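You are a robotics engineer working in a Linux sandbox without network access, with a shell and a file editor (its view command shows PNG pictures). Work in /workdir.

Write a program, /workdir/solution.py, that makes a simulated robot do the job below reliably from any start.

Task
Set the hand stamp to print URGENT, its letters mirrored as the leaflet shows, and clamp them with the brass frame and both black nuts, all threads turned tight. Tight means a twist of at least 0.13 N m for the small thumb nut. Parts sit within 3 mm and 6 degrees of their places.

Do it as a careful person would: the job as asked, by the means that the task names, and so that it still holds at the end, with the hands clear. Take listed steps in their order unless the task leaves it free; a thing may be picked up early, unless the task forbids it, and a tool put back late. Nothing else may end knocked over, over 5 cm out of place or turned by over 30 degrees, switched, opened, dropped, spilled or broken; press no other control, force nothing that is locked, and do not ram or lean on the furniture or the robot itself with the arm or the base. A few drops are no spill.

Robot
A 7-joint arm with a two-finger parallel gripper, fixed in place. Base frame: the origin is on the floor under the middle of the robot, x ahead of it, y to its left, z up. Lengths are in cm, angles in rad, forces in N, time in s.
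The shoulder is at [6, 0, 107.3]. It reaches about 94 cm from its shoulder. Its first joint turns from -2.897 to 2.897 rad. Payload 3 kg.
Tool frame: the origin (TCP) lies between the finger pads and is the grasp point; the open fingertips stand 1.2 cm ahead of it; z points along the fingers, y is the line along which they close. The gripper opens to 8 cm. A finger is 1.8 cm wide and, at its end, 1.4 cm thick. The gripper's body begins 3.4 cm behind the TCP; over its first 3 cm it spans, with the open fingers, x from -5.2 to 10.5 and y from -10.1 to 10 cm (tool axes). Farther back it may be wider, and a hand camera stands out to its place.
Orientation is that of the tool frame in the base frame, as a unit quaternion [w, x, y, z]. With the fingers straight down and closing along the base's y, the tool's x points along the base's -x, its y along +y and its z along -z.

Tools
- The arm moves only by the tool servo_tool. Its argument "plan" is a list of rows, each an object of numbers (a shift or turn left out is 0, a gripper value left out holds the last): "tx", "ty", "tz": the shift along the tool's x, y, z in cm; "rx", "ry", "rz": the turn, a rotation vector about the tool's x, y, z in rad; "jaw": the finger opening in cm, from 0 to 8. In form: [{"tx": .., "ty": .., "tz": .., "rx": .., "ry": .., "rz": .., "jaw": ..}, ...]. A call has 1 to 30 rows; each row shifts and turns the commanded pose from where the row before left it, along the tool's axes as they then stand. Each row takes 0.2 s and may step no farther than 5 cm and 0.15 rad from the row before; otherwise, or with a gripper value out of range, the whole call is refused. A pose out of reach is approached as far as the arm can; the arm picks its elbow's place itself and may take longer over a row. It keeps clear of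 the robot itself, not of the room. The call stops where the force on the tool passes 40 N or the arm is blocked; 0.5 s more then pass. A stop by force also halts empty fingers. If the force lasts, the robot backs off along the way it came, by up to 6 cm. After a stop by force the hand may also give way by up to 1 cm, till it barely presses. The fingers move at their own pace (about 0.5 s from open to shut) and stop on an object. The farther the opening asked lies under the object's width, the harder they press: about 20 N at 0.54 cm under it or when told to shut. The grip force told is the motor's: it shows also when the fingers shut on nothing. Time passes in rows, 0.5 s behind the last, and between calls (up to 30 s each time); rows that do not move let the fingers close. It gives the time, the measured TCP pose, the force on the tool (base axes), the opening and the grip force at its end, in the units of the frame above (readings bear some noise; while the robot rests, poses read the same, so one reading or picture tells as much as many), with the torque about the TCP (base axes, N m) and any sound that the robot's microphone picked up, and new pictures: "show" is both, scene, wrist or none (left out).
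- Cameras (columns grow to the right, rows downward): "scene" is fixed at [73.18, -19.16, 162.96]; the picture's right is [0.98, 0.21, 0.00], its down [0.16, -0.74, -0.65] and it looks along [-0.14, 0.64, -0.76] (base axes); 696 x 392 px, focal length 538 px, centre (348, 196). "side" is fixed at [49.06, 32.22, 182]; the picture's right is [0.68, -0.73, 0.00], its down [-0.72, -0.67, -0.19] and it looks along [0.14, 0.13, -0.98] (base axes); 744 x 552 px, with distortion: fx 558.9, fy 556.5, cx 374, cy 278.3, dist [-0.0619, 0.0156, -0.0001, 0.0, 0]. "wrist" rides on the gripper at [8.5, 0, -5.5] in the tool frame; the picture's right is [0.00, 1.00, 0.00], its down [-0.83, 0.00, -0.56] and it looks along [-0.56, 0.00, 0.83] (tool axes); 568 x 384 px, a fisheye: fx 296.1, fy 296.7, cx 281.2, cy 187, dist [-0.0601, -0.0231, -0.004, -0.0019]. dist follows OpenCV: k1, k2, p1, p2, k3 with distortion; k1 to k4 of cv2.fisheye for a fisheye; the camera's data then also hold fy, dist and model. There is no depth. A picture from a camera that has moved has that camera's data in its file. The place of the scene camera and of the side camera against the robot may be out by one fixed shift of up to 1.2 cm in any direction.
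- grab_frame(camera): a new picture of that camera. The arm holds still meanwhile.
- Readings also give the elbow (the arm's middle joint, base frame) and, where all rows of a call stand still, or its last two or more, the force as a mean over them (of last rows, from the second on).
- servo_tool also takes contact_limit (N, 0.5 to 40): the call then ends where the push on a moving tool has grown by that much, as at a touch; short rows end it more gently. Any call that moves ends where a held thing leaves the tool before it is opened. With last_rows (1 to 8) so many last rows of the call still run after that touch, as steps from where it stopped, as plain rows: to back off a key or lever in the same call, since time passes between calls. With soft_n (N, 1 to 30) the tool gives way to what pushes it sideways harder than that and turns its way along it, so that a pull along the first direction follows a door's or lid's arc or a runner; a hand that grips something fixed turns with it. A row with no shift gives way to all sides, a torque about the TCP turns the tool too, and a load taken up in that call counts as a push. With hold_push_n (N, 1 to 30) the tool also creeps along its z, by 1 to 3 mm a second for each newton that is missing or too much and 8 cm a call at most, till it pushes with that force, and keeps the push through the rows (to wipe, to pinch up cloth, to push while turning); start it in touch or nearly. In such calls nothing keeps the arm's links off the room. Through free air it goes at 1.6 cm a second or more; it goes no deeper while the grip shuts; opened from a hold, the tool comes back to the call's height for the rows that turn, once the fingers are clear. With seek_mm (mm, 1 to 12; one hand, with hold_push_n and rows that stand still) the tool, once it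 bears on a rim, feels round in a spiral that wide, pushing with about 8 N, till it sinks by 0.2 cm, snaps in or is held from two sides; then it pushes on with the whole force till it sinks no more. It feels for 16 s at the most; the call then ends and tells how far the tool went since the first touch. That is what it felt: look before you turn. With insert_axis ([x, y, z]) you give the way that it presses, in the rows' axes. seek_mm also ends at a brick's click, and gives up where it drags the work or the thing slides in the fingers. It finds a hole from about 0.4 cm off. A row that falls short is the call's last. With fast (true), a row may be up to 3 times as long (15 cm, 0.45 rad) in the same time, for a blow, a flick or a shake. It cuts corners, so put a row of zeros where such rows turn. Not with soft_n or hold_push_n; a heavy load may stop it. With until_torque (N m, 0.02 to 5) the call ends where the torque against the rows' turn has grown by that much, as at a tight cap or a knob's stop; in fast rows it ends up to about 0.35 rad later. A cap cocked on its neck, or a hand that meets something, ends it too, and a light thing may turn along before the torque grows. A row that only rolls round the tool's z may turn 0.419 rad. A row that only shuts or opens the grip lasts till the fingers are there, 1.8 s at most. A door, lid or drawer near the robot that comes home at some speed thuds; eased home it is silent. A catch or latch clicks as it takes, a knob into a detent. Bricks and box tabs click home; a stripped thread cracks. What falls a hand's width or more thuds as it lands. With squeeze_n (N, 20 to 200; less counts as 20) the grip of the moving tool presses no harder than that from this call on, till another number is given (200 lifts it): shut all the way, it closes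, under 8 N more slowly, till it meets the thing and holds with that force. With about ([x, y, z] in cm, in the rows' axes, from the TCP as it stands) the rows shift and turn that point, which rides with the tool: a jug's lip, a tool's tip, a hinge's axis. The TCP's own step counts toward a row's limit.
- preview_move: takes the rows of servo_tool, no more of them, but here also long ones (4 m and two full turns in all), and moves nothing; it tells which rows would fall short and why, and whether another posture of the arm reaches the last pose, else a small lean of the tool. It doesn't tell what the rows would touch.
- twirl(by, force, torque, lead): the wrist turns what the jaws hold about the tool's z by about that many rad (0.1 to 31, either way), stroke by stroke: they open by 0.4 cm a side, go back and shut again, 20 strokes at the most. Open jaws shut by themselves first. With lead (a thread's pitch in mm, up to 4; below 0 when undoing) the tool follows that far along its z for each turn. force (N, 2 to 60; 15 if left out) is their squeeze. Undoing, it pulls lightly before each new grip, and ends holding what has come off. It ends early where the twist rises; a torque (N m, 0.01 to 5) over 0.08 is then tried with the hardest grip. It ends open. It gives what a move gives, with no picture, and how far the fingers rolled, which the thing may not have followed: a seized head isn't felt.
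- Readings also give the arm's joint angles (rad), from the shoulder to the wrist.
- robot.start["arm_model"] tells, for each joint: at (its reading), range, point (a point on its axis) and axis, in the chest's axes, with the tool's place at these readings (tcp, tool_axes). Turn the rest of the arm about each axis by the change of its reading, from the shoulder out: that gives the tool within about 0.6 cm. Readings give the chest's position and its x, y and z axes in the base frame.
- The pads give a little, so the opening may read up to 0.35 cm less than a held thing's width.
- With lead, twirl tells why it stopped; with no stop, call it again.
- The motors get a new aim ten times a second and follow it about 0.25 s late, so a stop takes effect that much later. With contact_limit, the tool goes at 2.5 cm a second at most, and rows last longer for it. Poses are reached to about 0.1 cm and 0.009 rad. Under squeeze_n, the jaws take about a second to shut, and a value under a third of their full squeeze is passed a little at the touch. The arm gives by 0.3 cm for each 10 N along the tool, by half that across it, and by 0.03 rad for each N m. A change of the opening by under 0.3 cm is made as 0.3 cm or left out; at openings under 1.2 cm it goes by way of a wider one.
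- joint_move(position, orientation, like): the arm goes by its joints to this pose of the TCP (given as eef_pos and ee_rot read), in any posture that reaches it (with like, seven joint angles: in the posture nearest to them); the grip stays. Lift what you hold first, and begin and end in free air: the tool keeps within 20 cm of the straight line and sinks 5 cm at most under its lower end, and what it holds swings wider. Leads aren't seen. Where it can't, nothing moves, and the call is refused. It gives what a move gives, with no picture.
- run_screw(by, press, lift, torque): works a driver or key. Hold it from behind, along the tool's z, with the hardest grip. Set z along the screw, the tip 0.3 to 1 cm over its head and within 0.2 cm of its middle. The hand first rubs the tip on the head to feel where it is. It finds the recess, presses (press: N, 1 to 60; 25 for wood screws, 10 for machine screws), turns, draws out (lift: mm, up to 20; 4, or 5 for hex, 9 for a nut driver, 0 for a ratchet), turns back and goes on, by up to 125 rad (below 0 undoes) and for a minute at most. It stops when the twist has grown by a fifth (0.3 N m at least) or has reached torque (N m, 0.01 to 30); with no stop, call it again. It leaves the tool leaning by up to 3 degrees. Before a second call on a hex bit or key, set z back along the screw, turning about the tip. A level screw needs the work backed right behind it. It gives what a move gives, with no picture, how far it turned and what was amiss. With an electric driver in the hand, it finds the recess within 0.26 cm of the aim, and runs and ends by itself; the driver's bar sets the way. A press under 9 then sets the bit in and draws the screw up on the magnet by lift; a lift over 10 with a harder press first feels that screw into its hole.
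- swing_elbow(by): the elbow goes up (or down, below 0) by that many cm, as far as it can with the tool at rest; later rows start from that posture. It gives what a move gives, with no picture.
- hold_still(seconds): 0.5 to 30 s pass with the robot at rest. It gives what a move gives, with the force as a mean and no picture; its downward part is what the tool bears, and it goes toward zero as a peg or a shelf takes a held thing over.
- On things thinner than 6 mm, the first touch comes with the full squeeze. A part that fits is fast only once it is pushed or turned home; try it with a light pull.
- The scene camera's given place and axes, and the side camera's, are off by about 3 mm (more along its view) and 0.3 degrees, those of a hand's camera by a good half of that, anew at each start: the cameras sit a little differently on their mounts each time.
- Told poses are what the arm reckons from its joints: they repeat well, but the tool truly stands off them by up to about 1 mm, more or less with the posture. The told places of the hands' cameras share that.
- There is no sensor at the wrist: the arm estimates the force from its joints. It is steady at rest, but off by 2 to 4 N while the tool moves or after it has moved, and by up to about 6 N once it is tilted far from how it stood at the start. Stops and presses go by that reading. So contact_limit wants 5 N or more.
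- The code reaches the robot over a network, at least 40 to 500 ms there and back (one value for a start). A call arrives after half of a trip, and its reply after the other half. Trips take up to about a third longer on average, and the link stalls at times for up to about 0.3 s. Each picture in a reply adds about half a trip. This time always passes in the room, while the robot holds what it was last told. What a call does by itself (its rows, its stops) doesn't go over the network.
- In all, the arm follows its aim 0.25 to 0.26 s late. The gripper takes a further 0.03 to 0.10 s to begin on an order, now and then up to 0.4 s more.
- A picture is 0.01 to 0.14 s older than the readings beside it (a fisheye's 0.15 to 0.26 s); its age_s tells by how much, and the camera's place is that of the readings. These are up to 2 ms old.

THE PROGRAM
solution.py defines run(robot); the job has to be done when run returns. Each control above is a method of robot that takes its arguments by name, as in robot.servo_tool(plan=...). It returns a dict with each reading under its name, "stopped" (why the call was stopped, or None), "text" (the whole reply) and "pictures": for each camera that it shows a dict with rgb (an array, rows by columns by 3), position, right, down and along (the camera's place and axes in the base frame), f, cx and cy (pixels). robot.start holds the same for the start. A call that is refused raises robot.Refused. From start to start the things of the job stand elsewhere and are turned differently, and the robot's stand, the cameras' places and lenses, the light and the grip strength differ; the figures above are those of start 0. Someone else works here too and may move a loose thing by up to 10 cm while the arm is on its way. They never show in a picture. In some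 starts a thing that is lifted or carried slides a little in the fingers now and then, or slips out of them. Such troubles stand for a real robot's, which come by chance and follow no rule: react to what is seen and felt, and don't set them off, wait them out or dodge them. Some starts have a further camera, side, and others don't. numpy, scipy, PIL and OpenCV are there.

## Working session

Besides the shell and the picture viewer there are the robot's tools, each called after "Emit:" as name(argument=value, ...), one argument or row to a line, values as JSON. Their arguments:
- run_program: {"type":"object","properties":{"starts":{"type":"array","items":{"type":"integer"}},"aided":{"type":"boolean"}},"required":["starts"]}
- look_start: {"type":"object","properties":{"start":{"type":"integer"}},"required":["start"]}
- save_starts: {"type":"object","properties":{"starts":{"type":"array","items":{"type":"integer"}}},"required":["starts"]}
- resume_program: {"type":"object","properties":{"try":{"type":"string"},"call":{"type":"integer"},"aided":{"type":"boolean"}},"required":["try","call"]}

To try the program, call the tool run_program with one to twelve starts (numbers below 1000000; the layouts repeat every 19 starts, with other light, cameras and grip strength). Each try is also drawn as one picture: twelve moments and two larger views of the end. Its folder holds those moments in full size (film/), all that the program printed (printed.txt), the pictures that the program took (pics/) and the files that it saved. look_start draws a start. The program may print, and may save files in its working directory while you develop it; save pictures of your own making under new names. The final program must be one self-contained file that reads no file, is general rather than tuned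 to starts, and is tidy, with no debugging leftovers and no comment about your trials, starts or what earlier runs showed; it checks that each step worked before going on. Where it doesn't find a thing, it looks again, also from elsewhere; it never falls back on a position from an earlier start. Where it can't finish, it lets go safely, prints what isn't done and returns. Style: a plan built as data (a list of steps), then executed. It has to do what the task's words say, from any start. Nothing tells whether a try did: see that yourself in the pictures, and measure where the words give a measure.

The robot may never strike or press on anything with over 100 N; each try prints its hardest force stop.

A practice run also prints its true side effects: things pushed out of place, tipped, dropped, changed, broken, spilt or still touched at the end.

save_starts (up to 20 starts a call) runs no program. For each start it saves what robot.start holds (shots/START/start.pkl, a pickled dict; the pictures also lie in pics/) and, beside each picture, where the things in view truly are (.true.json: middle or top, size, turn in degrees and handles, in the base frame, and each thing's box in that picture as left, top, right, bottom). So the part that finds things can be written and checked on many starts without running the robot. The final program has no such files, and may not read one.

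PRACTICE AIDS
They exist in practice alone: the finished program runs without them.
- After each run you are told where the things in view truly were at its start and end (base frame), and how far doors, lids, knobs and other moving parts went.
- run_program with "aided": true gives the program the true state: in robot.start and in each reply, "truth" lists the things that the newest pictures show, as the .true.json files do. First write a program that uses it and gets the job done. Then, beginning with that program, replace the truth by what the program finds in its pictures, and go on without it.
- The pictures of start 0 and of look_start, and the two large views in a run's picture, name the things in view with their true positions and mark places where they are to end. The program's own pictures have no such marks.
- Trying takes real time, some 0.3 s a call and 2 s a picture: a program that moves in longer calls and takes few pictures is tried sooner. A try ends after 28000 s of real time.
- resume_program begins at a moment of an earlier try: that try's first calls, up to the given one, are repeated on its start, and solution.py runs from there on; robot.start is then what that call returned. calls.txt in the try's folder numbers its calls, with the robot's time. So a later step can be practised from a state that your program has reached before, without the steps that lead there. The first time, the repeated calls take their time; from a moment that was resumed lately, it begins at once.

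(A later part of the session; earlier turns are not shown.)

Emit:
run_program(
  starts=[412,413,414,415,416,417,418,428,435,437,520,521],
)

```text
start 412: the program ran to its end; ended at 1222 s after 541 calls; force stops 0; side effects: none; picture: runs/090_start412/film.png
truly, at the start (base frame, cm): letter u block middle [58.5, 42.0, 75.2], turned 32.0 degrees; letter r block middle [82.2, 25.0, 75.2], turned 113.0 degrees; letter g block middle [64.8, 33.2, 75.2], turned 82.0 degrees; letter e block middle [53.3, 46.6, 75.2], turned 83.0 degrees; letter n block middle [48.0, 29.0, 75.2], turned -25.0 degrees; letter t block middle [60.1, 49.0, 75.2], turned -2.0 degrees; brass frame middle [73.2, 21.6, 75.6], turned -45.0 degrees; small thumb nut middle [57.3, 21.2, 74.5], turned 52.0 degrees; small thumb nut middle [72.1, 11.3, 74.5], turned -80.0 degrees
truly, at the end (base frame, cm): letter u block middle [75.8, 36.6, 82.6], turned -45.0 degrees; letter r block middle [74.6, 37.8, 82.6], turned -45.0 degrees; letter g block middle [73.3, 39.1, 82.6], turned -45.0 degrees; letter e block middle [72.1, 40.3, 82.6], turned -45.0 degrees; letter n block middle [70.9, 41.6, 82.6], turned -45.0 degrees; letter t block middle [69.6, 42.9, 82.6], turned -45.0 degrees; brass frame middle [72.8, 39.6, 82.4], turned -45.0 degrees; small thumb nut middle [67.2, 45.3, 83.1], turned 16.0 degrees; small thumb nut middle [78.4, 33.9, 83.1], turned -71.0 degrees; stamp holder middle [72.8, 39.6, 79.5], turned -45.0 degrees; letter c block middle [57.3, 36.0, 75.2], turned -49.0 degrees; stamp leaflet middle [85.5, 48.7, 87.3], turned -47.0 degrees; letter f block middle [47.9, 34.8, 75.2], turned -39.0 degrees; frame rest middle [73.2, 21.6, 74.7],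 turned -45.0 degrees; red tape gun middle [40.7, 59.6, 76.9], turned 55.0 degrees; sender label middle [95.8, 16.9, 80.5], turned 45.0 degrees
truly, parts that move: white carton right top flap turns from 90 (shut) to 0 (open) degrees: -0 at the start, -0 to -0 on the way, -0 at the end; white carton right bottom flap turns from 90 (shut) to 0 (open) degrees: -0 at the start, -0 to -0 on the way, -0 at the end; white carton right wall turns from 90 (shut) to 0 (open) degrees: 2 at the start, 2 to 2 on the way, 2 at the end
set the letter G: stopped in row 23: the held thing left the tool; the commanded pose is now the measured one
set the letter E: stopped in row 20: the held thing left the tool; the commanded pose is now the measured one
The nut stands still in the hardest grip and bears 0.19 N m.
The nut stands still in the hardest grip and bears 0.21 N m.
The stamp is set to URGENT and clamped.

start 413: the program ran to its end; ended at 1006 s after 456 calls; force stops 0; side effects: none; picture: runs/090_start413/film.png
truly, at the start (base frame, cm): letter u block middle [40.2, 49.4, 75.2], turned -45.0 degrees; letter r block middle [48.9, 55.3, 75.2], turned 110.0 degrees; letter g block middle [53.8, 46.2, 75.2], turned 75.0 degrees; letter e block middle [58.4, 22.7, 75.2], turned -180.0 degrees; letter n block middle [57.1, 61.0, 75.2], turned 104.0 degrees; letter t block middle [46.5, 45.8, 75.2], turned -80.0 degrees; brass frame middle [67.2, 26.8, 75.6], turned -49.0 degrees; small thumb nut middle [48.1, 31.0, 74.5], turned -11.0 degrees; small thumb nut middle [67.2, 12.7, 74.5], turned 39.0 degrees; letter f block middle [44.4, 38.3, 75.2], turned -39.0 degrees; letter c block middle [53.8, 39.5, 75.2], turned -49.0 degrees; frame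 rest middle [67.2, 26.8, 74.7], turned -49.0 degrees; stamp holder middle [69.3, 43.1, 79.5], turned -45.0 degrees
truly, at the end (base frame, cm): letter u block middle [72.4, 40.1, 82.6], turned -45.0 degrees; letter r block middle [71.2, 41.4, 82.6], turned -45.0 degrees; letter g block middle [69.9, 42.6, 82.6], turned -45.0 degrees; letter e block middle [68.7, 43.8, 82.6], turned -45.0 degrees; letter n block middle [67.5, 45.1, 82.6], turned 135.0 degrees; letter t block middle [66.2, 46.4, 82.6], turned -45.0 degrees; brass frame middle [69.3, 43.2, 82.4], turned -45.0 degrees; small thumb nut middle [63.6, 48.9, 83.1], turned -60.0 degrees; small thumb nut middle [74.9, 37.5, 83.1], turned -21.0 degrees; stamp holder middle [69.3, 43.2, 79.5], turned -45.0 degrees; frame rest middle [67.2, 26.8, 74.7], turned -49.0 degrees; letter c block middle [53.8, 39.5, 75.2], turned -49.0 degrees; stamp leaflet middle [79.5, 65.8, 87.3], turned -36.0 degrees; letter f block middle [44.4, 38.3, 75.2], turned -39.0 degrees; sender label middle [92.3, 20.4, 80.5], turned 45.0 degrees; green seal middle [95.9, 16.0, 80.6], turned -45.0 degrees
truly, parts that move: white carton right bottom flap turns from 90 (shut) to 0 (open) degrees: -0 at the start, -0 to -0 on the way, -0 at the end; white carton right wall turns from 90 (shut) to 0 (open) degrees: 2 at the start, 2 to 2 on the way, 2 at the end; white carton right top flap turns from 90 (shut) to 0 (open) degrees: -0 at the start, -0 to -0 on the way, -0 at the end
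set the letter U: stopped in row 9: the held thing left the tool; the commanded pose is now the measured one
The nut stands still in the hardest grip and bears 0.53 N m.
The nut stands still in the hardest grip and bears 0.44 N m.
The stamp is set to URGENT and clamped.

start 414: the program ran to its end; ended at 849 s after 430 calls; force stops 0; side effects: none; picture: runs/090_start414/film.png
truly, at the start (base frame, cm): letter u block middle [41.9, 50.9, 75.2], turned -51.0 degrees; letter r block middle [55.9, 39.4, 75.2], turned -116.0 degrees; letter g block middle [44.3, 44.0, 75.2], turned 84.0 degrees; letter e block middle [47.3, 47.7, 75.2], turned -15.0 degrees; letter n block middle [57.5, 11.4, 75.2], turned 89.0 degrees; letter t block middle [32.7, 42.0, 75.2], turned -69.0 degrees; brass frame middle [55.1, 24.1, 75.6], turned -46.0 degrees; small thumb nut middle [69.0, 21.0, 74.5], turned -1.0 degrees; small thumb nut middle [44.7, 31.2, 74.5], turned -121.0 degrees
truly, at the end (base frame, cm): letter u block middle [65.3, 40.1, 82.6], turned -45.0 degrees; letter r block middle [64.0, 41.4, 82.6], turned -45.0 degrees; letter g block middle [62.8, 42.7, 82.6], turned -45.0 degrees; letter e block middle [61.6, 43.9, 82.6], turned -45.0 degrees; letter n block middle [60.3, 45.1, 82.6], turned 135.0 degrees; letter t block middle [59.1, 46.4, 82.6], turned -45.0 degrees; brass frame middle [62.3, 43.1, 82.4], turned -45.0 degrees; small thumb nut middle [67.9, 37.5, 83.1], turned -42.0 degrees; small thumb nut middle [56.6, 48.9, 83.1], turned -155.0 degrees; stamp holder middle [62.2, 43.2, 79.5], turned -45.0 degrees; stamp leaflet middle [71.8, 56.4, 87.3], turned -50.0 degrees; letter c block middle [46.7, 39.5, 75.2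], turned -49.0 degrees; frame rest middle [55.1, 24.1, 74.7], turned -46.0 degrees; letter f block middle [37.3, 38.3, 75.2], turned -39.0 degrees; sender label middle [85.2, 20.4, 80.5], turned 45.0 degrees; green seal middle [88.8, 16.0, 80.6], turned -45.0 degrees
truly, parts that move: white carton right wall turns from 90 (shut) to 0 (open) degrees: 2 at the start, 2 to 2 on the way, 2 at the end; white carton right bottom flap turns from 90 (shut) to 0 (open) degrees: -0 at the start, -0 to -0 on the way, -0 at the end
set the letter E: stopped in row 14: the held thing left the tool; the commanded pose is now the measured one
The nut stands still in the hardest grip and bears 0.31 N m.
set on the right nut: stopped in row 14: the held thing left the tool; the commanded pose is now the measured one
The nut stands still in the hardest grip and bears 0.34 N m.
The stamp is set to URGENT and clamped.

start 415: the program ran to its end; ended at 782 s after 383 calls; force stops 0; side effects: none; picture: runs/090_start415/film.png
truly, at the start (base frame, cm): letter u block middle [41.7, 33.5, 75.2], turned 128.0 degrees; letter r block middle [45.2, 64.0, 75.2], turned -49.0 degrees; letter g block middle [53.8, 26.9, 75.2], turned 35.0 degrees; letter e block middle [53.4, 16.9, 75.2], turned 142.0 degrees; letter n block middle [41.8, 67.5, 75.2], turned 75.0 degrees; letter t block middle [35.1, 49.1, 75.2], turned -12.0 degrees; brass frame middle [54.7, 34.7, 75.6], turned -43.0 degrees; small thumb nut middle [45.3, 30.7, 74.5], turned 73.0 degrees; small thumb nut middle [46.0, 46.3, 74.5], turned 109.0 degrees; letter f block middle [30.3, 45.4, 75.2], turned -39.0 degrees; letter c block middle [39.7, 46.6, 75.2], turned -49.0 degrees; stamp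 holder middle [55.2, 50.2, 79.5], turned -45.0 degrees
truly, at the end (base frame, cm): letter u block middle [58.3, 47.2, 82.6], turned -45.0 degrees; letter r block middle [57.0, 48.4, 82.6], turned -45.0 degrees; letter g block middle [55.8, 49.7, 82.6], turned -45.0 degrees; letter e block middle [54.6, 50.9, 82.6], turned -45.0 degrees; letter n block middle [53.3, 52.1, 82.6], turned 135.0 degrees; letter t block middle [52.0, 53.4, 82.6], turned -45.0 degrees; brass frame middle [55.2, 50.3, 82.4], turned -45.0 degrees; small thumb nut middle [60.8, 44.6, 83.1], turned 37.0 degrees; small thumb nut middle [49.5, 55.9, 83.1], turned 76.0 degrees; stamp holder middle [55.2, 50.3, 79.5], turned -45.0 degrees; frame rest middle [54.7, 34.7, 74.7], turned -43.0 degrees; letter c block middle [39.7, 46.6, 75.2], turned -49.0 degrees; stamp leaflet middle [62.5, 75.2, 87.3], turned -43.0 degrees; letter f block middle [30.3, 45.4, 75.2], turned -39.0 degrees; sender label middle [78.1, 27.5, 80.5], turned 45.0 degrees; green seal middle [81.8, 23.1, 80.6], turned -45.0 degrees
truly, parts that move: white carton right top flap turns from 90 (shut) to 0 (open) degrees: -0 at the start, -0 to -0 on the way, -0 at the end; white carton right bottom flap turns from 90 (shut) to 0 (open) degrees: -0 at the start, -0 to -0 on the way, -0 at the end
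The nut stands still in the hardest grip and bears 0.26 N m.
The nut stands still in the hardest grip and bears 0.27 N m.
The stamp is set to URGENT and clamped.

start 416: the program ran to its end; ended at 1292 s after 548 calls; force stops 0; side effects: none; picture: runs/090_start416/film.png
truly, at the start (base frame, cm): letter u block middle [53.2, 57.1, 75.2], turned -2.0 degrees; letter r block middle [57.1, 54.3, 75.2], turned -46.0 degrees; letter g block middle [59.9, 34.5, 75.2], turned 89.0 degrees; letter e block middle [75.6, 36.6, 75.2], turned 51.0 degrees; letter n block middle [67.3, 25.3, 75.2], turned -36.0 degrees; letter t block middle [53.9, 38.4, 75.2], turned -32.0 degrees; brass frame middle [73.0, 28.5, 75.6], turned -41.0 degrees; small thumb nut middle [66.4, 45.4, 74.5], turned 90.0 degrees; small thumb nut middle [72.1, 19.9, 74.5], turned -157.0 degrees; letter f block middle [51.5, 45.4, 75.2], turned -39.0 degrees; letter c block middle [60.9, 46.6, 75.2], turned -49.0 degrees
truly, at the end (base frame, cm): letter u block middle [79.4, 47.1, 82.6], turned -45.0 degrees; letter r block middle [78.2, 48.4, 82.6], turned -45.0 degrees; letter g block middle [76.9, 49.7, 82.6], turned -45.0 degrees; letter e block middle [75.7, 50.9, 82.6], turned -45.0 degrees; letter n block middle [74.5, 52.1, 82.6], turned 135.0 degrees; letter t block middle [73.2, 53.4, 82.6], turned -45.0 degrees; brass frame middle [76.4, 50.1, 82.4], turned -45.0 degrees; small thumb nut middle [70.8, 55.9, 83.1], turned 59.0 degrees; small thumb nut middle [82.1, 44.5, 83.1], turned -179.0 degrees; stamp holder middle [76.4, 50.2, 79.5], turned -45.0 degrees; letter c block middle [60.9, 46.6, 75.2], turned -49.0 degrees; stamp leaflet middle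 [88.7, 59.9, 87.3], turned -50.0 degrees; letter f block middle [51.5, 45.4, 75.2], turned -39.0 degrees; frame rest middle [73.0, 28.5, 74.7], turned -41.0 degrees; red tape gun middle [44.2, 70.2, 76.9], turned 55.0 degrees; sender label middle [99.3, 27.5, 80.5], turned 45.0 degrees
truly, parts that move: white carton right bottom flap turns from 90 (shut) to 0 (open) degrees: -0 at the start, -0 to -0 on the way, -0 at the end; white carton back bottom flap turns from 90 (shut) to 0 (open) degrees: 0 at the start, 0 to 0 on the way, 0 at the end; white carton right wall turns from 90 (shut) to 0 (open) degrees: 2 at the start, 2 to 2 on the way, 2 at the end; white carton back wall turns from 90 (shut) to 0 (open) degrees: 178 at the start, 178 to 178 on the way, 178 at the end
The nut stands still in the hardest grip and bears 0.23 N m.
The nut stands still in the hardest grip and bears 0.18 N m.
The stamp is set to URGENT and clamped.

start 417: the program ran to its end; ended at 2029 s after 1403 calls; force stops 0; side effects: none; picture: runs/090_start417/film.png
truly, at the start (base frame, cm): letter u block middle [44.3, 43.5, 75.2], turned 71.0 degrees; letter r block middle [57.2, 28.0, 75.2], turned 54.0 degrees; letter g block middle [31.7, 28.2, 75.2], turned -161.0 degrees; letter e block middle [51.5, 11.2, 75.2], turned 27.0 degrees; letter n block middle [31.6, 42.8, 75.2], turned -130.0 degrees; letter t block middle [63.1, 24.6, 75.2], turned -31.0 degrees; brass frame middle [57.4, 20.0, 75.6], turned -45.0 degrees; small thumb nut middle [50.7, 17.2, 74.5], turned -165.0 degrees; small thumb nut middle [38.3, 27.0, 74.5], turned 21.0 degrees; frame rest middle [57.4, 20.0, 74.7], turned -45.0 degrees; postcard middle [72.8, 0.7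, 75.4], turned -45.0 degrees
truly, at the end (base frame, cm): letter u block middle [61.9, 36.5, 82.6], turned -45.0 degrees; letter r block middle [60.6, 37.7, 82.6], turned -45.0 degrees; letter g block middle [59.4, 39.0, 82.6], turned -45.0 degrees; letter e block middle [58.2, 40.2, 82.6], turned -45.0 degrees; letter n block middle [56.9, 41.4, 82.6], turned -45.0 degrees; letter t block middle [55.6, 42.8, 82.6], turned -45.0 degrees; brass frame middle [58.8, 39.6, 82.4], turned -45.0 degrees; small thumb nut middle [54.6, 45.3, 83.1], turned -163.0 degrees; small thumb nut middle [48.6, 34.1, 74.5], turned -27.0 degrees; stamp holder middle [58.7, 39.6, 79.5], turned -45.0 degrees; letter c block middle [43.2, 36.0, 75.2], turned -49.0 degrees; letter f block middle [33.8, 34.8, 75.2], turned -39.0 degrees; frame rest middle [57.4, 20.0, 74.7], turned -45.0 degrees; stamp leaflet middle [71.8, 52.7, 87.3], turned -58.0 degrees; red tape gun middle [26.5, 59.6, 76.9], turned 55.0 degrees; sender label middle [81.7, 16.9, 80.5], turned 45.0 degrees
truly, parts that move: white carton right bottom flap turns from 90 (shut) to 0 (open) degrees: -0 at the start, -0 to -0 on the way, -0 at the end; white carton right wall turns from 90 (shut) to 0 (open) degrees: 2 at the start, 2 to 2 on the way, 2 at the end
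set on the left nut: the nut is not at its place
set on the left nut: the nut does not go into its place
set on the left nut: the nut does not go into its place
set on the left nut: the nut does not go into its place
set on the left nut: the nut does not go into its place
set on the left nut: the nut does not go into its place
set on the left nut: the nut does not go into its place
set on the left nut: the nut does not go into its place
Not done: set on the left nut, run the left nut down, tighten the left nut, set on the right nut, run the right nut down, tighten the right nut, make sure that both nuts are tight, inspect the stamp

start 418: the program ran to its end; ended at 1230 s after 521 calls; force stops 0; side effects: none; picture: runs/090_start418/film.png
truly, at the start (base frame, cm): letter u block middle [65.1, 45.1, 75.2], turned 155.0 degrees; letter r block middle [45.9, 49.6, 75.2], turned 140.0 degrees; letter g block middle [55.5, 48.9, 75.2], turned 40.0 degrees; letter e block middle [63.8, 28.1, 75.2], turned 162.0 degrees; letter n block middle [59.7, 36.6, 75.2], turned 71.0 degrees; letter t block middle [67.2, 35.5, 75.2], turned -169.0 degrees; brass frame middle [79.7, 33.0, 75.6], turned -50.0 degrees; small thumb nut middle [72.3, 43.6, 74.5], turned 110.0 degrees; small thumb nut middle [68.0, 26.3, 74.5], turned 72.0 degrees
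truly, at the end (base frame, cm): letter u block middle [79.4, 47.1, 82.6], turned -45.0 degrees; letter r block middle [78.2, 48.3, 82.6], turned -45.0 degrees; letter g block middle [76.9, 49.6, 82.6], turned -45.0 degrees; letter e block middle [75.7, 50.8, 82.6], turned -45.0 degrees; letter n block middle [74.5, 52.1, 82.6], turned 135.0 degrees; letter t block middle [73.2, 53.4, 82.6], turned -45.0 degrees; brass frame middle [76.4, 50.1, 82.4], turned -45.0 degrees; small thumb nut middle [70.8, 55.9, 83.1], turned 76.0 degrees; small thumb nut middle [82.0, 44.5, 83.1], turned 38.0 degrees; stamp holder middle [76.4, 50.2, 79.5], turned -45.0 degrees; letter c block middle [60.9, 46.6, 75.2], turned -49.0 degrees; letter f block middle [51.5, 45.4, 75.2], turned -39.0 degrees; frame rest middle [79.7, 33.0, 74.7], turned -50.0 degrees; stamp leaflet middle [90.9, 71.1, 87.3], turned -53.0 degrees; red tape gun middle [44.2, 70.2, 76.9], turned 55.0 degrees; sender label middle [99.3, 27.5, 80.5], turned 45.0 degrees
truly, parts that move: white carton right bottom flap turns from 90 (shut) to 0 (open) degrees: -0 at the start, -0 to -0 on the way, -0 at the end; white carton right wall turns from 90 (shut) to 0 (open) degrees: 2 at the start, 2 to 2 on the way, 2 at the end
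The nut stands still in the hardest grip and bears 0.32 N m.
The nut stands still in the hardest grip and bears 0.21 N m.
The stamp is set to URGENT and clamped.

start 428: the program ran to its end; ended at 1553 s after 604 calls; force stops 0; side effects: none; picture: runs/090_start428/film.png
truly, at the start (base frame, cm): letter u block middle [64.3, 51.6, 75.2], turned 1.0 degrees; letter r block middle [66.3, 30.4, 75.2], turned 49.0 degrees; letter g block middle [71.3, 41.7, 75.2], turned -172.0 degrees; letter e block middle [59.0, 39.8, 75.2], turned -99.0 degrees; letter n block middle [62.5, 35.6, 75.2], turned 172.0 degrees; letter t block middle [55.6, 34.5, 75.2], turned 115.0 degrees; brass frame middle [78.6, 25.0, 75.6], turned -72.0 degrees; small thumb nut middle [68.1, 36.6, 74.5], turned 134.0 degrees; small thumb nut middle [69.7, 17.6, 74.5], turned 29.0 degrees
truly, at the end (base frame, cm): letter u block middle [83.0, 43.6, 82.6], turned -45.0 degrees; letter r block middle [81.8, 44.8, 82.6], turned -45.0 degrees; letter g block middle [80.5, 46.1, 82.6], turned -45.0 degrees; letter e block middle [79.3, 47.3, 82.6], turned -45.0 degrees; letter n block middle [78.1, 48.5, 82.6], turned -45.0 degrees; letter t block middle [76.8, 49.8, 82.6], turned -45.0 degrees; brass frame middle [80.0, 46.5, 82.4], turned -45.0 degrees; small thumb nut middle [74.3, 52.3, 83.1], turned 93.0 degrees; small thumb nut middle [85.6, 41.0, 83.1], turned -9.0 degrees; stamp holder middle [80.0, 46.7, 79.5], turned -45.0 degrees; letter c block middle [64.4, 43.1, 75.2], turned -49.0 degrees; letter f block middle [55.0, 41.9, 75.2], turned -39.0 degrees; stamp leaflet middle [92.3, 63.7, 87.3], turned -56.0 degrees; frame rest middle [78.6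, 25.0, 74.7], turned -72.0 degrees; red tape gun middle [47.7, 66.7, 76.9], turned 55.0 degrees; sender label middle [102.9, 24.0, 80.5], turned 45.0 degrees
truly, parts that move: white carton right bottom flap turns from 90 (shut) to 0 (open) degrees: -0 at the start, -0 to -0 on the way, -0 at the end
set the letter G: stopped in row 25: the held thing left the tool; the commanded pose is now the measured one
The nut stands still in the hardest grip and bears 0.25 N m.
The nut stands still in the hardest grip and bears 0.25 N m.
The stamp is set to URGENT and clamped.

start 435: the program ran to its end; ended at 1268 s after 549 calls; force stops 0; side effects: none; picture: runs/090_start435/film.png
truly, at the start (base frame, cm): letter u block middle [53.2, 57.1, 75.2], turned -2.0 degrees; letter r block middle [57.1, 54.3, 75.2], turned -46.0 degrees; letter g block middle [59.9, 34.5, 75.2], turned 89.0 degrees; letter e block middle [75.6, 36.6, 75.2], turned 51.0 degrees; letter n block middle [67.3, 25.3, 75.2], turned -36.0 degrees; letter t block middle [53.9, 38.4, 75.2], turned -32.0 degrees; brass frame middle [73.0, 28.5, 75.6], turned -41.0 degrees; small thumb nut middle [66.4, 45.4, 74.5], turned 90.0 degrees; small thumb nut middle [72.1, 19.9, 74.5], turned -157.0 degrees; letter f block middle [51.5, 45.4, 75.2], turned -39.0 degrees
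truly, at the end (base frame, cm): letter u block middle [79.5, 47.1, 82.6], turned -45.0 degrees; letter r block middle [78.2, 48.4, 82.6], turned -45.0 degrees; letter g block middle [76.9, 49.6, 82.6], turned -45.0 degrees; letter e block middle [75.7, 50.8, 82.6], turned -45.0 degrees; letter n block middle [74.5, 52.1, 82.6], turned 135.0 degrees; letter t block middle [73.2, 53.4, 82.6], turned -45.0 degrees; brass frame middle [76.4, 50.1, 82.4], turned -45.0 degrees; small thumb nut middle [70.8, 55.9, 83.1], turned 63.0 degrees; small thumb nut middle [82.1, 44.5, 83.1], turned -142.0 degrees; stamp holder middle [76.4, 50.2, 79.5], turned -45.0 degrees; letter c block middle [60.9, 46.6, 75.2], turned -49.0 degrees; stamp leaflet middle [88.7, 59.9, 87.3], turned -50.0 degrees; letter f block middle [51.5, 45.4, 75.2], turned -39.0 degrees; frame rest middle [73.0, 28.5, 74.7], turned -41.0 degrees; red tape gun middle [44.2, 70.2, 76.9], turned 55.0 degrees; sender label middle [99.3, 27.5, 80.5], turned 45.0 degrees
truly, parts that move: white carton right bottom flap turns from 90 (shut) to 0 (open) degrees: -0 at the start, -0 to -0 on the way, -0 at the end; white carton right wall turns from 90 (shut) to 0 (open) degrees: 2 at the start, 2 to 2 on the way, 2 at the end; white carton back bottom flap turns from 90 (shut) to 0 (open) degrees: 0 at the start, 0 to 0 on the way, 0 at the end
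lay on the brass frame: stopped in row 4: the held thing left the tool; the commanded pose is now the measured one
The nut stands still in the hardest grip and bears 0.37 N m.
The nut stands still in the hardest grip and bears 0.27 N m.
The stamp is set to URGENT and clamped.

start 437: the program ran to its end; ended at 1418 s after 527 calls; force stops 0; side effects: none; picture: runs/090_start437/film.png
truly, at the start (base frame, cm): letter u block middle [65.1, 45.1, 75.2], turned 155.0 degrees; letter r block middle [45.9, 49.6, 75.2], turned 140.0 degrees; letter g block middle [55.5, 48.9, 75.2], turned 40.0 degrees; letter e block middle [63.8, 28.1, 75.2], turned 162.0 degrees; letter n block middle [59.7, 36.6, 75.2], turned 71.0 degrees; letter t block middle [67.2, 35.5, 75.2], turned -169.0 degrees; brass frame middle [79.7, 33.0, 75.6], turned -50.0 degrees; small thumb nut middle [72.3, 43.6, 74.5], turned 110.0 degrees; small thumb nut middle [68.0, 26.3, 74.5], turned 72.0 degrees
truly, at the end (base frame, cm): letter u block middle [79.4, 47.1, 82.6], turned -45.0 degrees; letter r block middle [78.1, 48.4, 82.6], turned -45.0 degrees; letter g block middle [76.9, 49.6, 82.6], turned -45.0 degrees; letter e block middle [75.7, 50.8, 82.6], turned -45.0 degrees; letter n block middle [74.5, 52.1, 82.6], turned 135.0 degrees; letter t block middle [73.2, 53.4, 82.6], turned -45.0 degrees; brass frame middle [76.4, 50.2, 82.4], turned -46.0 degrees; small thumb nut middle [70.8, 55.9, 83.1], turned 73.0 degrees; small thumb nut middle [82.0, 44.5, 83.1], turned 45.0 degrees; stamp holder middle [76.4, 50.2, 79.5], turned -45.0 degrees; letter c block middle [60.9, 46.6, 75.2], turned -49.0 degrees; letter f block middle [51.5, 45.4,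 75.2], turned -39.0 degrees; frame rest middle [79.7, 33.0, 74.7], turned -50.0 degrees; stamp leaflet middle [90.9, 71.1, 87.3], turned -53.0 degrees; red tape gun middle [44.2, 70.2, 76.9], turned 55.0 degrees; sender label middle [99.3, 27.5, 80.5], turned 45.0 degrees
truly, parts that move: white carton right bottom flap turns from 90 (shut) to 0 (open) degrees: -0 at the start, -0 to -0 on the way, -0 at the end; white carton right wall turns from 90 (shut) to 0 (open) degrees: 2 at the start, 2 to 2 on the way, 2 at the end
set the letter G: stopped in row 20: the held thing left the tool; the commanded pose is now the measured one
The nut stands still in the hardest grip and bears 0.36 N m.
The nut stands still in the hardest grip and bears 0.32 N m.
The stamp is set to URGENT and clamped.

start 520: the program ran to its end; ended at 969 s after 481 calls; force stops 0; side effects: none; picture: runs/090_start520/film.png
truly, at the start (base frame, cm): letter u block middle [38.3, 65.0, 75.2], turned 174.0 degrees; letter r block middle [43.3, 28.4, 75.2], turned 103.0 degrees; letter g block middle [34.4, 43.2, 75.2], turned -109.0 degrees; letter e block middle [50.6, 18.9, 75.2], turned -112.0 degrees; letter n block middle [48.4, 47.7, 75.2], turned -81.0 degrees; letter t block middle [34.7, 33.1, 75.2], turned 111.0 degrees; brass frame middle [54.4, 35.4, 75.6], turned -23.0 degrees; small thumb nut middle [26.9, 55.7, 74.5], turned 163.0 degrees; small thumb nut middle [53.9, 24.2, 74.5], turned 8.0 degrees; letter f block middle [30.3, 45.4, 75.2], turned -39.0 degrees; letter c block middle [39.7, 46.6, 75.2], turned -49.0 degrees; red tape gun middle [23.0, 70.2, 76.9], turned 55.0 degrees; stamp holder middle [55.2, 50.2, 79.5], turned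 -45.0 degrees
truly, at the end (base frame, cm): letter u block middle [58.3, 47.0, 82.6], turned -45.0 degrees; letter r block middle [57.0, 48.3, 82.6], turned -45.0 degrees; letter g block middle [55.8, 49.5, 82.6], turned -45.0 degrees; letter e block middle [54.6, 50.7, 82.6], turned -45.0 degrees; letter n block middle [53.3, 52.0, 82.6], turned -45.0 degrees; letter t block middle [52.1, 53.3, 82.6], turned -45.0 degrees; brass frame middle [55.2, 50.1, 82.4], turned 135.0 degrees; small thumb nut middle [60.8, 44.5, 83.1], turned 81.0 degrees; small thumb nut middle [49.5, 55.9, 83.1], turned -42.0 degrees; stamp holder middle [55.2, 50.2, 79.5], turned -45.0 degrees; stamp leaflet middle [66.9, 65.4, 87.3], turned -35.0 degrees; frame rest middle [54.4, 35.4, 74.7], turned -23.0 degrees; letter c block middle [39.7, 46.6, 75.2], turned -49.0 degrees; letter f block middle [30.3, 45.4, 75.2], turned -39.0 degrees; sender label middle [78.1, 27.5, 80.5], turned 45.0 degrees; green seal middle [81.8, 23.1, 80.6], turned -45.0 degrees
truly, parts that move: white carton right top flap turns from 90 (shut) to 0 (open) degrees: -0 at the start, -0 to -0 on the way, -0 at the end; white carton right bottom flap turns from 90 (shut) to 0 (open) degrees: -0 at the start, -0 to -0 on the way, -0 at the end; white carton right wall turns from 90 (shut) to 0 (open) degrees: 2 at the start, 2 to 2 on the way, 2 at the end
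lay on the brass frame: a pose was out of reach
The nut stands still in the hardest grip and bears 0.34 N m.
The nut stands still in the hardest grip and bears 0.48 N m.
The stamp is set to URGENT and clamped.

start 521: the program ran to its end; ended at 832 s after 389 calls; force stops 0; side effects: none; picture: runs/090_start521/film.png
truly, at the start (base frame, cm): letter u block middle [53.9, 43.7, 75.2], turned 175.0 degrees; letter r block middle [41.4, 59.4, 75.2], turned -66.0 degrees; letter g block middle [50.2, 53.3, 75.2], turned -66.0 degrees; letter e block middle [58.9, 22.6, 75.2], turned 7.0 degrees; letter n block middle [38.0, 35.0, 75.2], turned -168.0 degrees; letter t block middle [51.6, 38.3, 75.2], turned 130.0 degrees; brass frame middle [61.5, 31.6, 75.6], turned -24.0 degrees; small thumb nut middle [49.3, 41.4, 74.5], turned 27.0 degrees; small thumb nut middle [43.7, 38.3, 74.5], turned 129.0 degrees; letter c block middle [46.7, 46.6, 75.2], turned -49.0 degrees; letter f block middle [37.3, 45.4, 75.2], turned -39.0 degrees; frame rest middle [61.5, 31.6, 74.7], turned -24.0 degrees; stamp holder middle [62.2, 50.2, 79.5], turned -45.0 degrees
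truly, at the end (base frame, cm): letter u block middle [65.3, 47.0, 82.6], turned -45.0 degrees; letter r block middle [64.1, 48.3, 82.6], turned -45.0 degrees; letter g block middle [62.8, 49.5, 82.6], turned -45.0 degrees; letter e block middle [61.6, 50.7, 82.6], turned -45.0 degrees; letter n block middle [60.4, 52.0, 82.6], turned 135.0 degrees; letter t block middle [59.2, 53.3, 82.6], turned -45.0 degrees; brass frame middle [62.3, 50.1, 82.4], turned -46.0 degrees; small thumb nut middle [56.6, 55.9, 83.1], turned -7.0 degrees; small thumb nut middle [67.9, 44.5, 83.1], turned 94.0 degrees; stamp holder middle [62.2, 50.2, 79.5], turned -45.0 degrees; stamp leaflet middle [72.0, 64.5, 87.3], turned -39.0 degrees; letter c block middle [46.7, 46.6, 75.2], turned -49.0 degrees; frame rest middle [61.5, 31.6, 74.7], turned -24.0 degrees; letter f block middle [37.3, 45.4, 75.2], turned -39.0 degrees; sender label middle [85.2, 27.5, 80.5], turned 45.0 degrees; green seal middle [88.8, 23.1, 80.6], turned -45.0 degrees
truly, parts that move: white carton right bottom flap turns from 90 (shut) to 0 (open) degrees: -0 at the start, -0 to -0 on the way, -0 at the end
The nut stands still in the hardest grip and bears 0.29 N m.
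The nut stands still in the hardest grip and bears 0.25 N m.
The stamp is set to URGENT and clamped.
```

```bash
cd /workdir; cmp solution.py final_v3.py && echo same; wc -l src/*.py; ls runs/090_start417 | head; cat runs/090_start417/printed.txt; ls runs/090_start417/pics | wc -l
```

```text
same
  128 src/10_geom.py
  198 src/20_view.py
   22 src/25_calib.py
  138 src/30_arm.py
  213 src/35_parts.py
  158 src/40_find.py
  196 src/50_bench.py
  337 src/60_hand.py
  341 src/70_job.py
   51 src/90_run.py
   82 src/dbg.py
 1864 total
calls.txt
film
film.png
pics
printed.txt
solution.py
set on the left nut: the nut is not at its place
set on the left nut: the nut does not go into its place
set on the left nut: the nut does not go into its place
set on the left nut: the nut does not go into its place
set on the left nut: the nut does not go into its place
set on the left nut: the nut does not go into its place
set on the left nut: the nut does not go into its place
set on the left nut: the nut does not go into its place
Not done: set on the left nut, run the left nut down, tighten the left nut, set on the right nut, run the right nut down, tighten the right nut, make sure that both nuts are tight, inspect the stamp
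490
```

```bash
cd /workdir; cat src/60_hand.py
```

```text
# ---------------------------------------------------------------- looking, taking and carrying

HOVER = 3.2
# Places to look at, in the holder's frame: first in front of it, then farther out.
NEAR_PLACES = ((-15, -6), (-14, -21), (14, -21), (15, -6))
FAR_PLACES = ((0, -13), (0, -25), (-28, -22), (-26, -8), (-20, 4), (0, 6), (20, 4), (26, -14))


class Worker:
    """Finds parts on the bench, takes them and carries them."""

    def __init__(self, robot):
        self.robot = robot
        self.arm = Arm(robot)
        self.mount = None
        self.bench = None
        self.part = None        # what the hand holds,
        self.grip = None        # in which grip,
        self.held = None        # its pose in the tool frame,
        self.looked = None      # and the pose that its picture gave when it was taken
        self.spoilt = []        # tool poses at which taking a part went wrong
        self.awkward = []       # grips in which a part could not be fitted

    def look(self):
        picture, T = self.arm.picture(), self.arm.pose
        return View(picture, T @ self.mount, [box.moved(T) for box in fingers(self.arm.gap) + HAND[:1]])

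    def way_to(self, goal, jaw=None, then=()):
        """A clear way to a tool pose that the arm can follow, or None."""
        cargo = self.part.kind.boxes(self.held) if self.part else []
        ways = self.bench.ways(self.arm.aim, goal, max(self.arm.gap, jaw or 0), cargo)
        return next((way for way in itertools.islice(ways, 7) if self.arm.reaches(*way, *then)), None)

    def move(self, *poses, **options):
        """Moves through poses; anything that stops the arm is trouble."""
        if not self.arm.move(*poses, **options):
            raise Trouble(self.arm.reply['stopped'] or 'a pose was out of reach')

    def travel(self, goal, jaw=None, then=()):
        way = self.way_to(goal, jaw, then)
        if way is None:
            raise Trouble('there is no clear way')
        self.move(*way, jaw=jaw, step=2.5 if self.part else 4)

    def look_at(self, point, distance=21, leans=(20, 0, 35), yaws=(90, 0, 180, 270, 45, 135, 225)):
        """A view of a point from the handiest pose that can be reached, or None."""
        poses = []
        for lean, yaw in itertools.product(leans, yaws):
            T = at(yaw=yaw_of(self.bench.holder) + yaw * DEG) @ pose(turn=(0, lean * DEG, 0)) @ DOWN
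            T[:3, 3] = point - put(T @ MOUNT, distance * np.array([0, -0.25, 0.97]))
            poses.append((leans.index(lean) + 0.4 * abs(twist_of(T) - twist_of(self.arm.aim)), T))
        for _, T in sorted(poses, key=lambda entry: entry[0]):
            roomy = self.bench.allows(T, 8, margin=1) and self.bench.clearance(T, 8, self.bench.clutter) > 0.5
            if stretch(T) > 33 and roomy and (way := self.way_to(T, 8)):
                self.move(*way, jaw=8)
                return self.look()
        return None

    def survey(self, point, distance=21):
        """Looks at a point and notes what lies on the table about it; returns the view, or None."""
        if view := self.look_at(point, distance):
            self.bench.chart(view)
            self.bench.scan(view)
        return view

    def search(self, kind, point):
        """Looks about a point for a part, be it upright, fallen over or astray on the holder."""
        bench, view = self.bench, self.survey(point, 26 if kind is FRAME else 21)
        if view and not bench.loose(kind):
            bench.scan_holder(view, kind)
        for spot in bench.strangers(view, kind)[:3] if view and kind is not FRAME else ():
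            if not bench.loose(kind) and (close := self.look_at(spot, 15)):
                bench.scan(close, with_frame=False)
                if not bench.loose(kind):
                    bench.scan_fallen(close, kind, spot)

    def locate(self, kind):
        """A loose part of a kind, looked for all over the bench if none is known."""
        bench = self.bench
        places = [bench.on_table(*place)[:3, 3] for place in FAR_PLACES + NEAR_PLACES] + [bench.holder[:3, 3]]
        while not bench.loose(kind):
            if not places:
                raise Trouble(f'the {kind.name} is not to be seen')
            if (lead := bench.leads.get(kind)) is not None:
                self.search(kind, lead)
                places.sort(key=lambda point: np.linalg.norm((point - lead)[:2]))
                del bench.leads[kind]
            if not bench.loose(kind):
                self.search(kind, places.pop(0))
        return min(bench.loose(kind), key=lambda part: apart(part.pose, self.arm.pose))

    def lose(self, part):
        """Notes that a part is no longer known to lie anywhere; returns the point below the hand as a lead."""
        x, y, _ = self.bench.local(self.arm.pose)[:3, 3]
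        lead = np.r_[self.arm.pose[:2, 3], TABLE + HOLDER_HEIGHT * (abs(x) < 11 and abs(y) < 3.5)]
        self.bench.leads[part.kind.upright or part.kind] = lead
        self.bench.forget(part)
        self.part = None
        return lead

    def tool_for(self, P, grip):
        """The tool pose for a grip on a part at P, with the fingertips kept off the table."""
        T = grip.turned(P) @ grip.tool
        tips = put(T, [(x, y, TIP) for x, y in rectangle(0.9, grip.width / 2 + 1.4)])
        return raised(T, max(0, TABLE + 0.1 - tips[:, 2].min()))

    def holds_for(self, kind, P, grips, skip=()):
        """The grips that the hand has room for on a part at P, each with the pose to take the part in."""
        for grip in sorted(grips, key=lambda grip: grip.cost):
            for turn in kind.turns:
                T = self.tool_for(P @ at(yaw=turn), grip)
                if within_reach(raised(T, HOVER)) and self.bench.allows(T, grip.opening, skip):
                    yield grip, P @ at(yaw=turn), T

    def best_holds(self, part, grips, home=None):
        def cost(hold):
            grip, _, T = hold
            turning = abs(twist_of(T) - twist_of(self.arm.aim if home is None else home @ grip.tool))
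            failures = sum(apart(T, S) < 0.6 and np.linalg.norm(turn_of(inv(S) @ T)) < 0.15 for S in self.spoilt)
            failures += sum(grip is other for other in self.awkward)
            return grip.cost + self.bench.overhang(T) + 0.15 * turning + 2 * failures

        return sorted(self.holds_for(part.kind, part.pose, grips, [part]), key=cost)

    def approach(self, grip, T):
        """Goes to hover over a grip, if the arm can get there and down to it."""
        way = self.way_to(raised(T, HOVER), grip.opening, then=[T])
        if way:
            self.spoilt.append(T)
            self.move(*way, jaw=grip.opening)
        return bool(way)

    def take(self, part, grip, P):
        """From the hover, looks again and grips the part; false if it no longer lies there."""
        kind, view, seen = part.kind, self.look(), P
        if not kind.upright:
            self.bench.scan(view, with_frame=False)
            seen, share = fit(kind.outlines, P, [self.bench.past_stand(view)], kind.spread, (10, 6, 3, 2, 2))
            if share < kind.least_share or apart(seen, P) > 0.8:
                if apart(part.pose, P) < 0.8:
                    self.lose(part)
                return False
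        part.pose = seen
        T = self.tool_for(seen, grip)
        if not self.bench.allows(T, grip.opening, [part], margin=0.1):
            return False
        self.lose(part)
        self.move(T, contact_limit=12)
        self.arm.jaws(0)
        if not -0.5 < self.arm.gap - grip.width < (1.5 if any(grip.skew) or kind.upright else 0.3):
            raise Trouble(f'the grip on the {kind.name} closed to {self.arm.gap} cm')
        self.part, self.grip = part, grip
        self.held = inv(self.arm.pose) @ grip.turned(seen)
        self.held[1, 3] = inv(grip.tool)[1, 3]
        self.looked = self.fit_held(self.look(), self.held) if not any(grip.skew) else None
        self.move(raised(self.arm.aim, 2), step=0.7)
        self.spoilt.pop()
        return True

    def fit_held(self, view, guess):
        """The held part's pose in the tool frame as a picture shows it, or None."""
        kind = self.part.kind
        along = (0.05, 0.03, 0.3, 0.005, 0.04, 0.005)
        spread = along if abs(guess[1, 1]) > 0.7 else np.array(along)[[1, 0, 2, 4, 3, 5]]
        T, share = fit(kind.outlines, self.arm.pose @ guess, [view], spread, (14, 8, 4, 2, 2))
        return inv(self.arm.pose) @ T if share > 0.8 * kind.least_share else None

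    def check_held(self, view):
        """Takes up how the part has slid in the fingers since it was taken."""
        if self.arm.gap < self.grip.width - 0.6:
            raise Trouble(f'the {self.part.kind.name} left the hand')
        now = self.fit_held(view, self.held if self.looked is None else self.looked)
        if now is not None and self.part.kind is FRAME:
            self.held = self.looked = now
        elif now is not None and self.looked is not None:
            self.held, self.looked = now @ inv(self.looked) @ self.held, now

    def place(self, P, **options):
        """Brings the held part closely to a pose."""
        return self.arm.settle(P @ inv(self.held), **options)

    def lower(self, by, step=0.12):
        """Lowers the hand gently, until it touches at the latest."""
        return self.arm.move(raised(self.arm.aim, -by), step=step, contact_limit=8)

    def release(self, lift=2.6):
        """Opens the fingers a little and lifts the hand off; returns the part."""
        part, self.part = self.part, None
        part.pose = self.arm.pose @ self.held
        self.arm.jaws(self.arm.gap + 0.9)
        self.move(raised(self.arm.aim, lift), step=0.9)
        return part

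    def free_poses(self, kind, near, skip=()):
        """Poses at which a part can be set on the table, the nearest to a point first."""
        places = [self.bench.on_table(x, y) for x in range(-18, 19, 3) for y in range(-25, -10, 2)]
        middle = self.bench.on_table(0, -16)
        for place in sorted(places, key=lambda T: np.linalg.norm(T[:3, 3] - near) + 0.5 * apart(T, middle)):
            for yaw in np.arange(0, 360, 30) * DEG:
                if self.bench.is_free(kind, place @ at(yaw=yaw), skip):
                    yield place @ at(yaw=yaw)

    def set_down(self, P):
        """Sets the held part on the table at a pose; returns the part."""
        self.travel(raised(P, HOVER) @ inv(self.held))
        self.check_held(self.look())
        self.move(raised(P, 0.7) @ inv(self.held))
        self.lower(0.65)
        part = self.release()
        part.pose, self.bench.heading = P, yaw_of(P)
        self.bench.parts.append(part)
        return part

    def put_away(self, tipped=0.0):
        """Sets the held part down at the nearest free place, tipped back by an angle; returns the part."""
        kind, turn = self.part.kind, pose(turn=(0, -tipped, 0))
        turn = raised(turn, -put(turn, kind.skin)[:, 2].min())
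        tools = (P @ turn @ inv(self.held) for P in self.free_poses(kind, self.arm.pose[:3, 3]))
        tools = (T for T in tools
                 if self.is_easy(T) and self.bench.allows(T, self.grip.opening) and not self.bench.overhang(T))
        for T in sorted(itertools.islice(tools, 12), key=lambda T: abs(twist_of(T) - twist_of(self.arm.aim))):
            if self.way_to(raised(T, HOVER), then=[T]):
                return self.set_down(T @ self.held)
        self.unwind()
        raise Trouble(f'there is no free place for the {kind.name}')

    def stand_up(self):
        """Tips the fallen part in the hand so far that it drops onto its foot when it is let go."""
        self.lose(self.put_away(TIPPING))

    def shift(self, part, grips):
        """Moves a part to a free place where one of the grips can take it."""
        kind, bench, skip = part.kind, self.bench, [part]
        good = (Q for Q in self.free_poses(kind, part.pose[:3, 3], skip) if apart(Q, part.pose) > 2.5
                and any(not bench.overhang(T) and self.is_easy(T) for *_, T in self.holds_for(kind, Q, grips, skip)))
        holds = self.best_holds(part, kind.rough_grips)
        for count in (16, 100):
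            places = list(itertools.islice(good, count))
            for grip, P, T in holds:
                tools = [Q @ grip.tool for Q in places]
                tools = [S for S in tools if self.is_easy(S) and bench.allows(S, grip.opening, skip)]
                if tools and self.approach(grip, T):
                    if self.take(part, grip, P):
                        self.set_down(min(tools, key=lambda S: abs(twist_of(S) - twist_of(T))) @ inv(grip.tool))
                    return
        self.drag(part)

    def drags_for(self, part):
        """Pairs of tool poses between which the shut fingertips can draw a part to where it can be gripped."""
        kind, P, bench, skip = part.kind, part.pose, self.bench, [part]
        others, top = bench.obstacles(skip), put(P, (0, 0, kind.skin[:, 2].max()))
        least = min(0.3, kind.distance(P, others) - 0.1)
        yaws = yaw_of(bench.holder) / DEG + np.arange(0, 360, 15)
        for margin, length, heading in itertools.product((2.5, 1.2), (3, 5, 7), yaws[::2]):
            direction = at(yaw=heading * DEG)[:3, 0]
            lane = [at(*direction * far) for far in np.linspace(0, length, 8)]
            if (bench.is_free(kind, lane[-1] @ P, skip, margin)
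                    and all(kind.distance(S @ P, others) > least for S in lane)
                    and any(self.holds_for(kind, lane[-1] @ P, kind.rough_grips, skip))):
                for ahead, lean, yaw in itertools.product((0, 0.5), (0, 20, 35, 50), yaws):
                    T = pinch(top + ahead * direction, 0.01, yaw, lean)
                    if all(bench.allows(S @ T, 0, skip, 0.15) for S in lane):
                        yield T, lane[-1] @ T

    def drag(self, part):
        """Draws a part that is hemmed in over the table, with the shut fingertips on its top."""
        if part.kind is not FRAME and part.pose[2, 3] < TABLE + 0.5:
            self.arm.jaws(0)
            for T, end in itertools.islice(self.drags_for(part), 12):
                if way := self.way_to(raised(T, HOVER), then=[T, end]):
                    self.move(*way, raised(T, 0.9))
                    self.lose(part)
                    self.lower(1.4)
                    pressed = raised(self.arm.aim, -0.12)
                    self.move(pressed, end @ inv(T) @ pressed, step=0.4)
                    self.move(raised(self.arm.aim, HOVER), step=0.9)
                    return
        raise Trouble(f'the hand has no room at the {part.kind.name}')

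    def is_easy(self, T):
        """Whether a tool pose is well inside the arm's reach, turned either way."""
        turned = (at(*T[:3, 3], yaw) @ at(*-T[:3, 3]) @ T for yaw in (-0.3, 0.3))
        return 36 < stretch(T) < 68 and all(map(within_reach, turned))

    def fetch(self, kind, home):
        """Takes a part in a grip with which it can be fitted at its home."""
        grips = [grip for grip in kind.grips
                 if all(self.bench.allows(raised(home, z) @ grip.tool, grip.opening, self.bench.fitted(), 0.1)
                        for z in (0.3 if grip.across else 1.0, HOVER))]
        if not grips:
            raise Trouble(f'the place of the {kind.name} is out of reach')
        for _ in range(8):
            part = self.locate(kind)
            wanted = part.tipping_grips or grips
            holds = self.best_holds(part, wanted, home if wanted is grips else None)
            hold = next((hold for hold in holds[:8] if self.approach(hold[0], hold[2])), None)
            if hold is None:
                if not self.unwind():
                    self.shift(part, wanted)
            elif self.take(part, *hold[:2]):
                if wanted is not grips:
                    self.stand_up()
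                elif kind.name in LETTERS and part.pose[2, 3] > TABLE + HOLDER_HEIGHT / 2:
                    self.lose(self.put_away())      # it may have leaned there; the table sets it straight
                else:
                    return
        raise Trouble(f'the {kind.name} could not be taken')

    def unwind(self):
        """Brings back the first posture if the wrist has swung over; tells whether that has freed it."""
        if not self.bench or not self.arm.is_cramped():
            return False
        point, turn = raised(self.bench.on_table(0, -22), 22)[:3, 3], pose(turn=turn_of(self.arm.aim))
        outward = np.cross([0, 0, -1], at(yaw=bearing(point))[:3, 0])
        for lean in range(0, 48, 8):
            if way := self.way_to(pose(point, outward * lean * DEG) @ turn):
                self.arm.move(*way)
            if self.arm.pose[2, 3] > TABLE + 18 and self.arm.swing_to(point):
                break
        return not self.arm.is_cramped()

    def let_go(self):
        """After trouble: empties the hand without dropping anything and lifts it clear."""
        if self.part:
            self.arm.jaws(0)
        elif self.arm.reply['grasp_force'] > 5:
            self.arm.jaws(self.arm.gap + 0.6)
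        lead = self.lose(self.part) if self.part and self.arm.gap < 1 else None
        self.arm.move(raised(self.arm.aim, np.clip(TABLE + 18 - self.arm.aim[2, 3], 0, HOVER)), step=0.8)
        if self.part:
            self.awkward.append(self.grip)
            self.put_away()
        self.unwind()
        if lead is not None:
            self.survey(lead)
```

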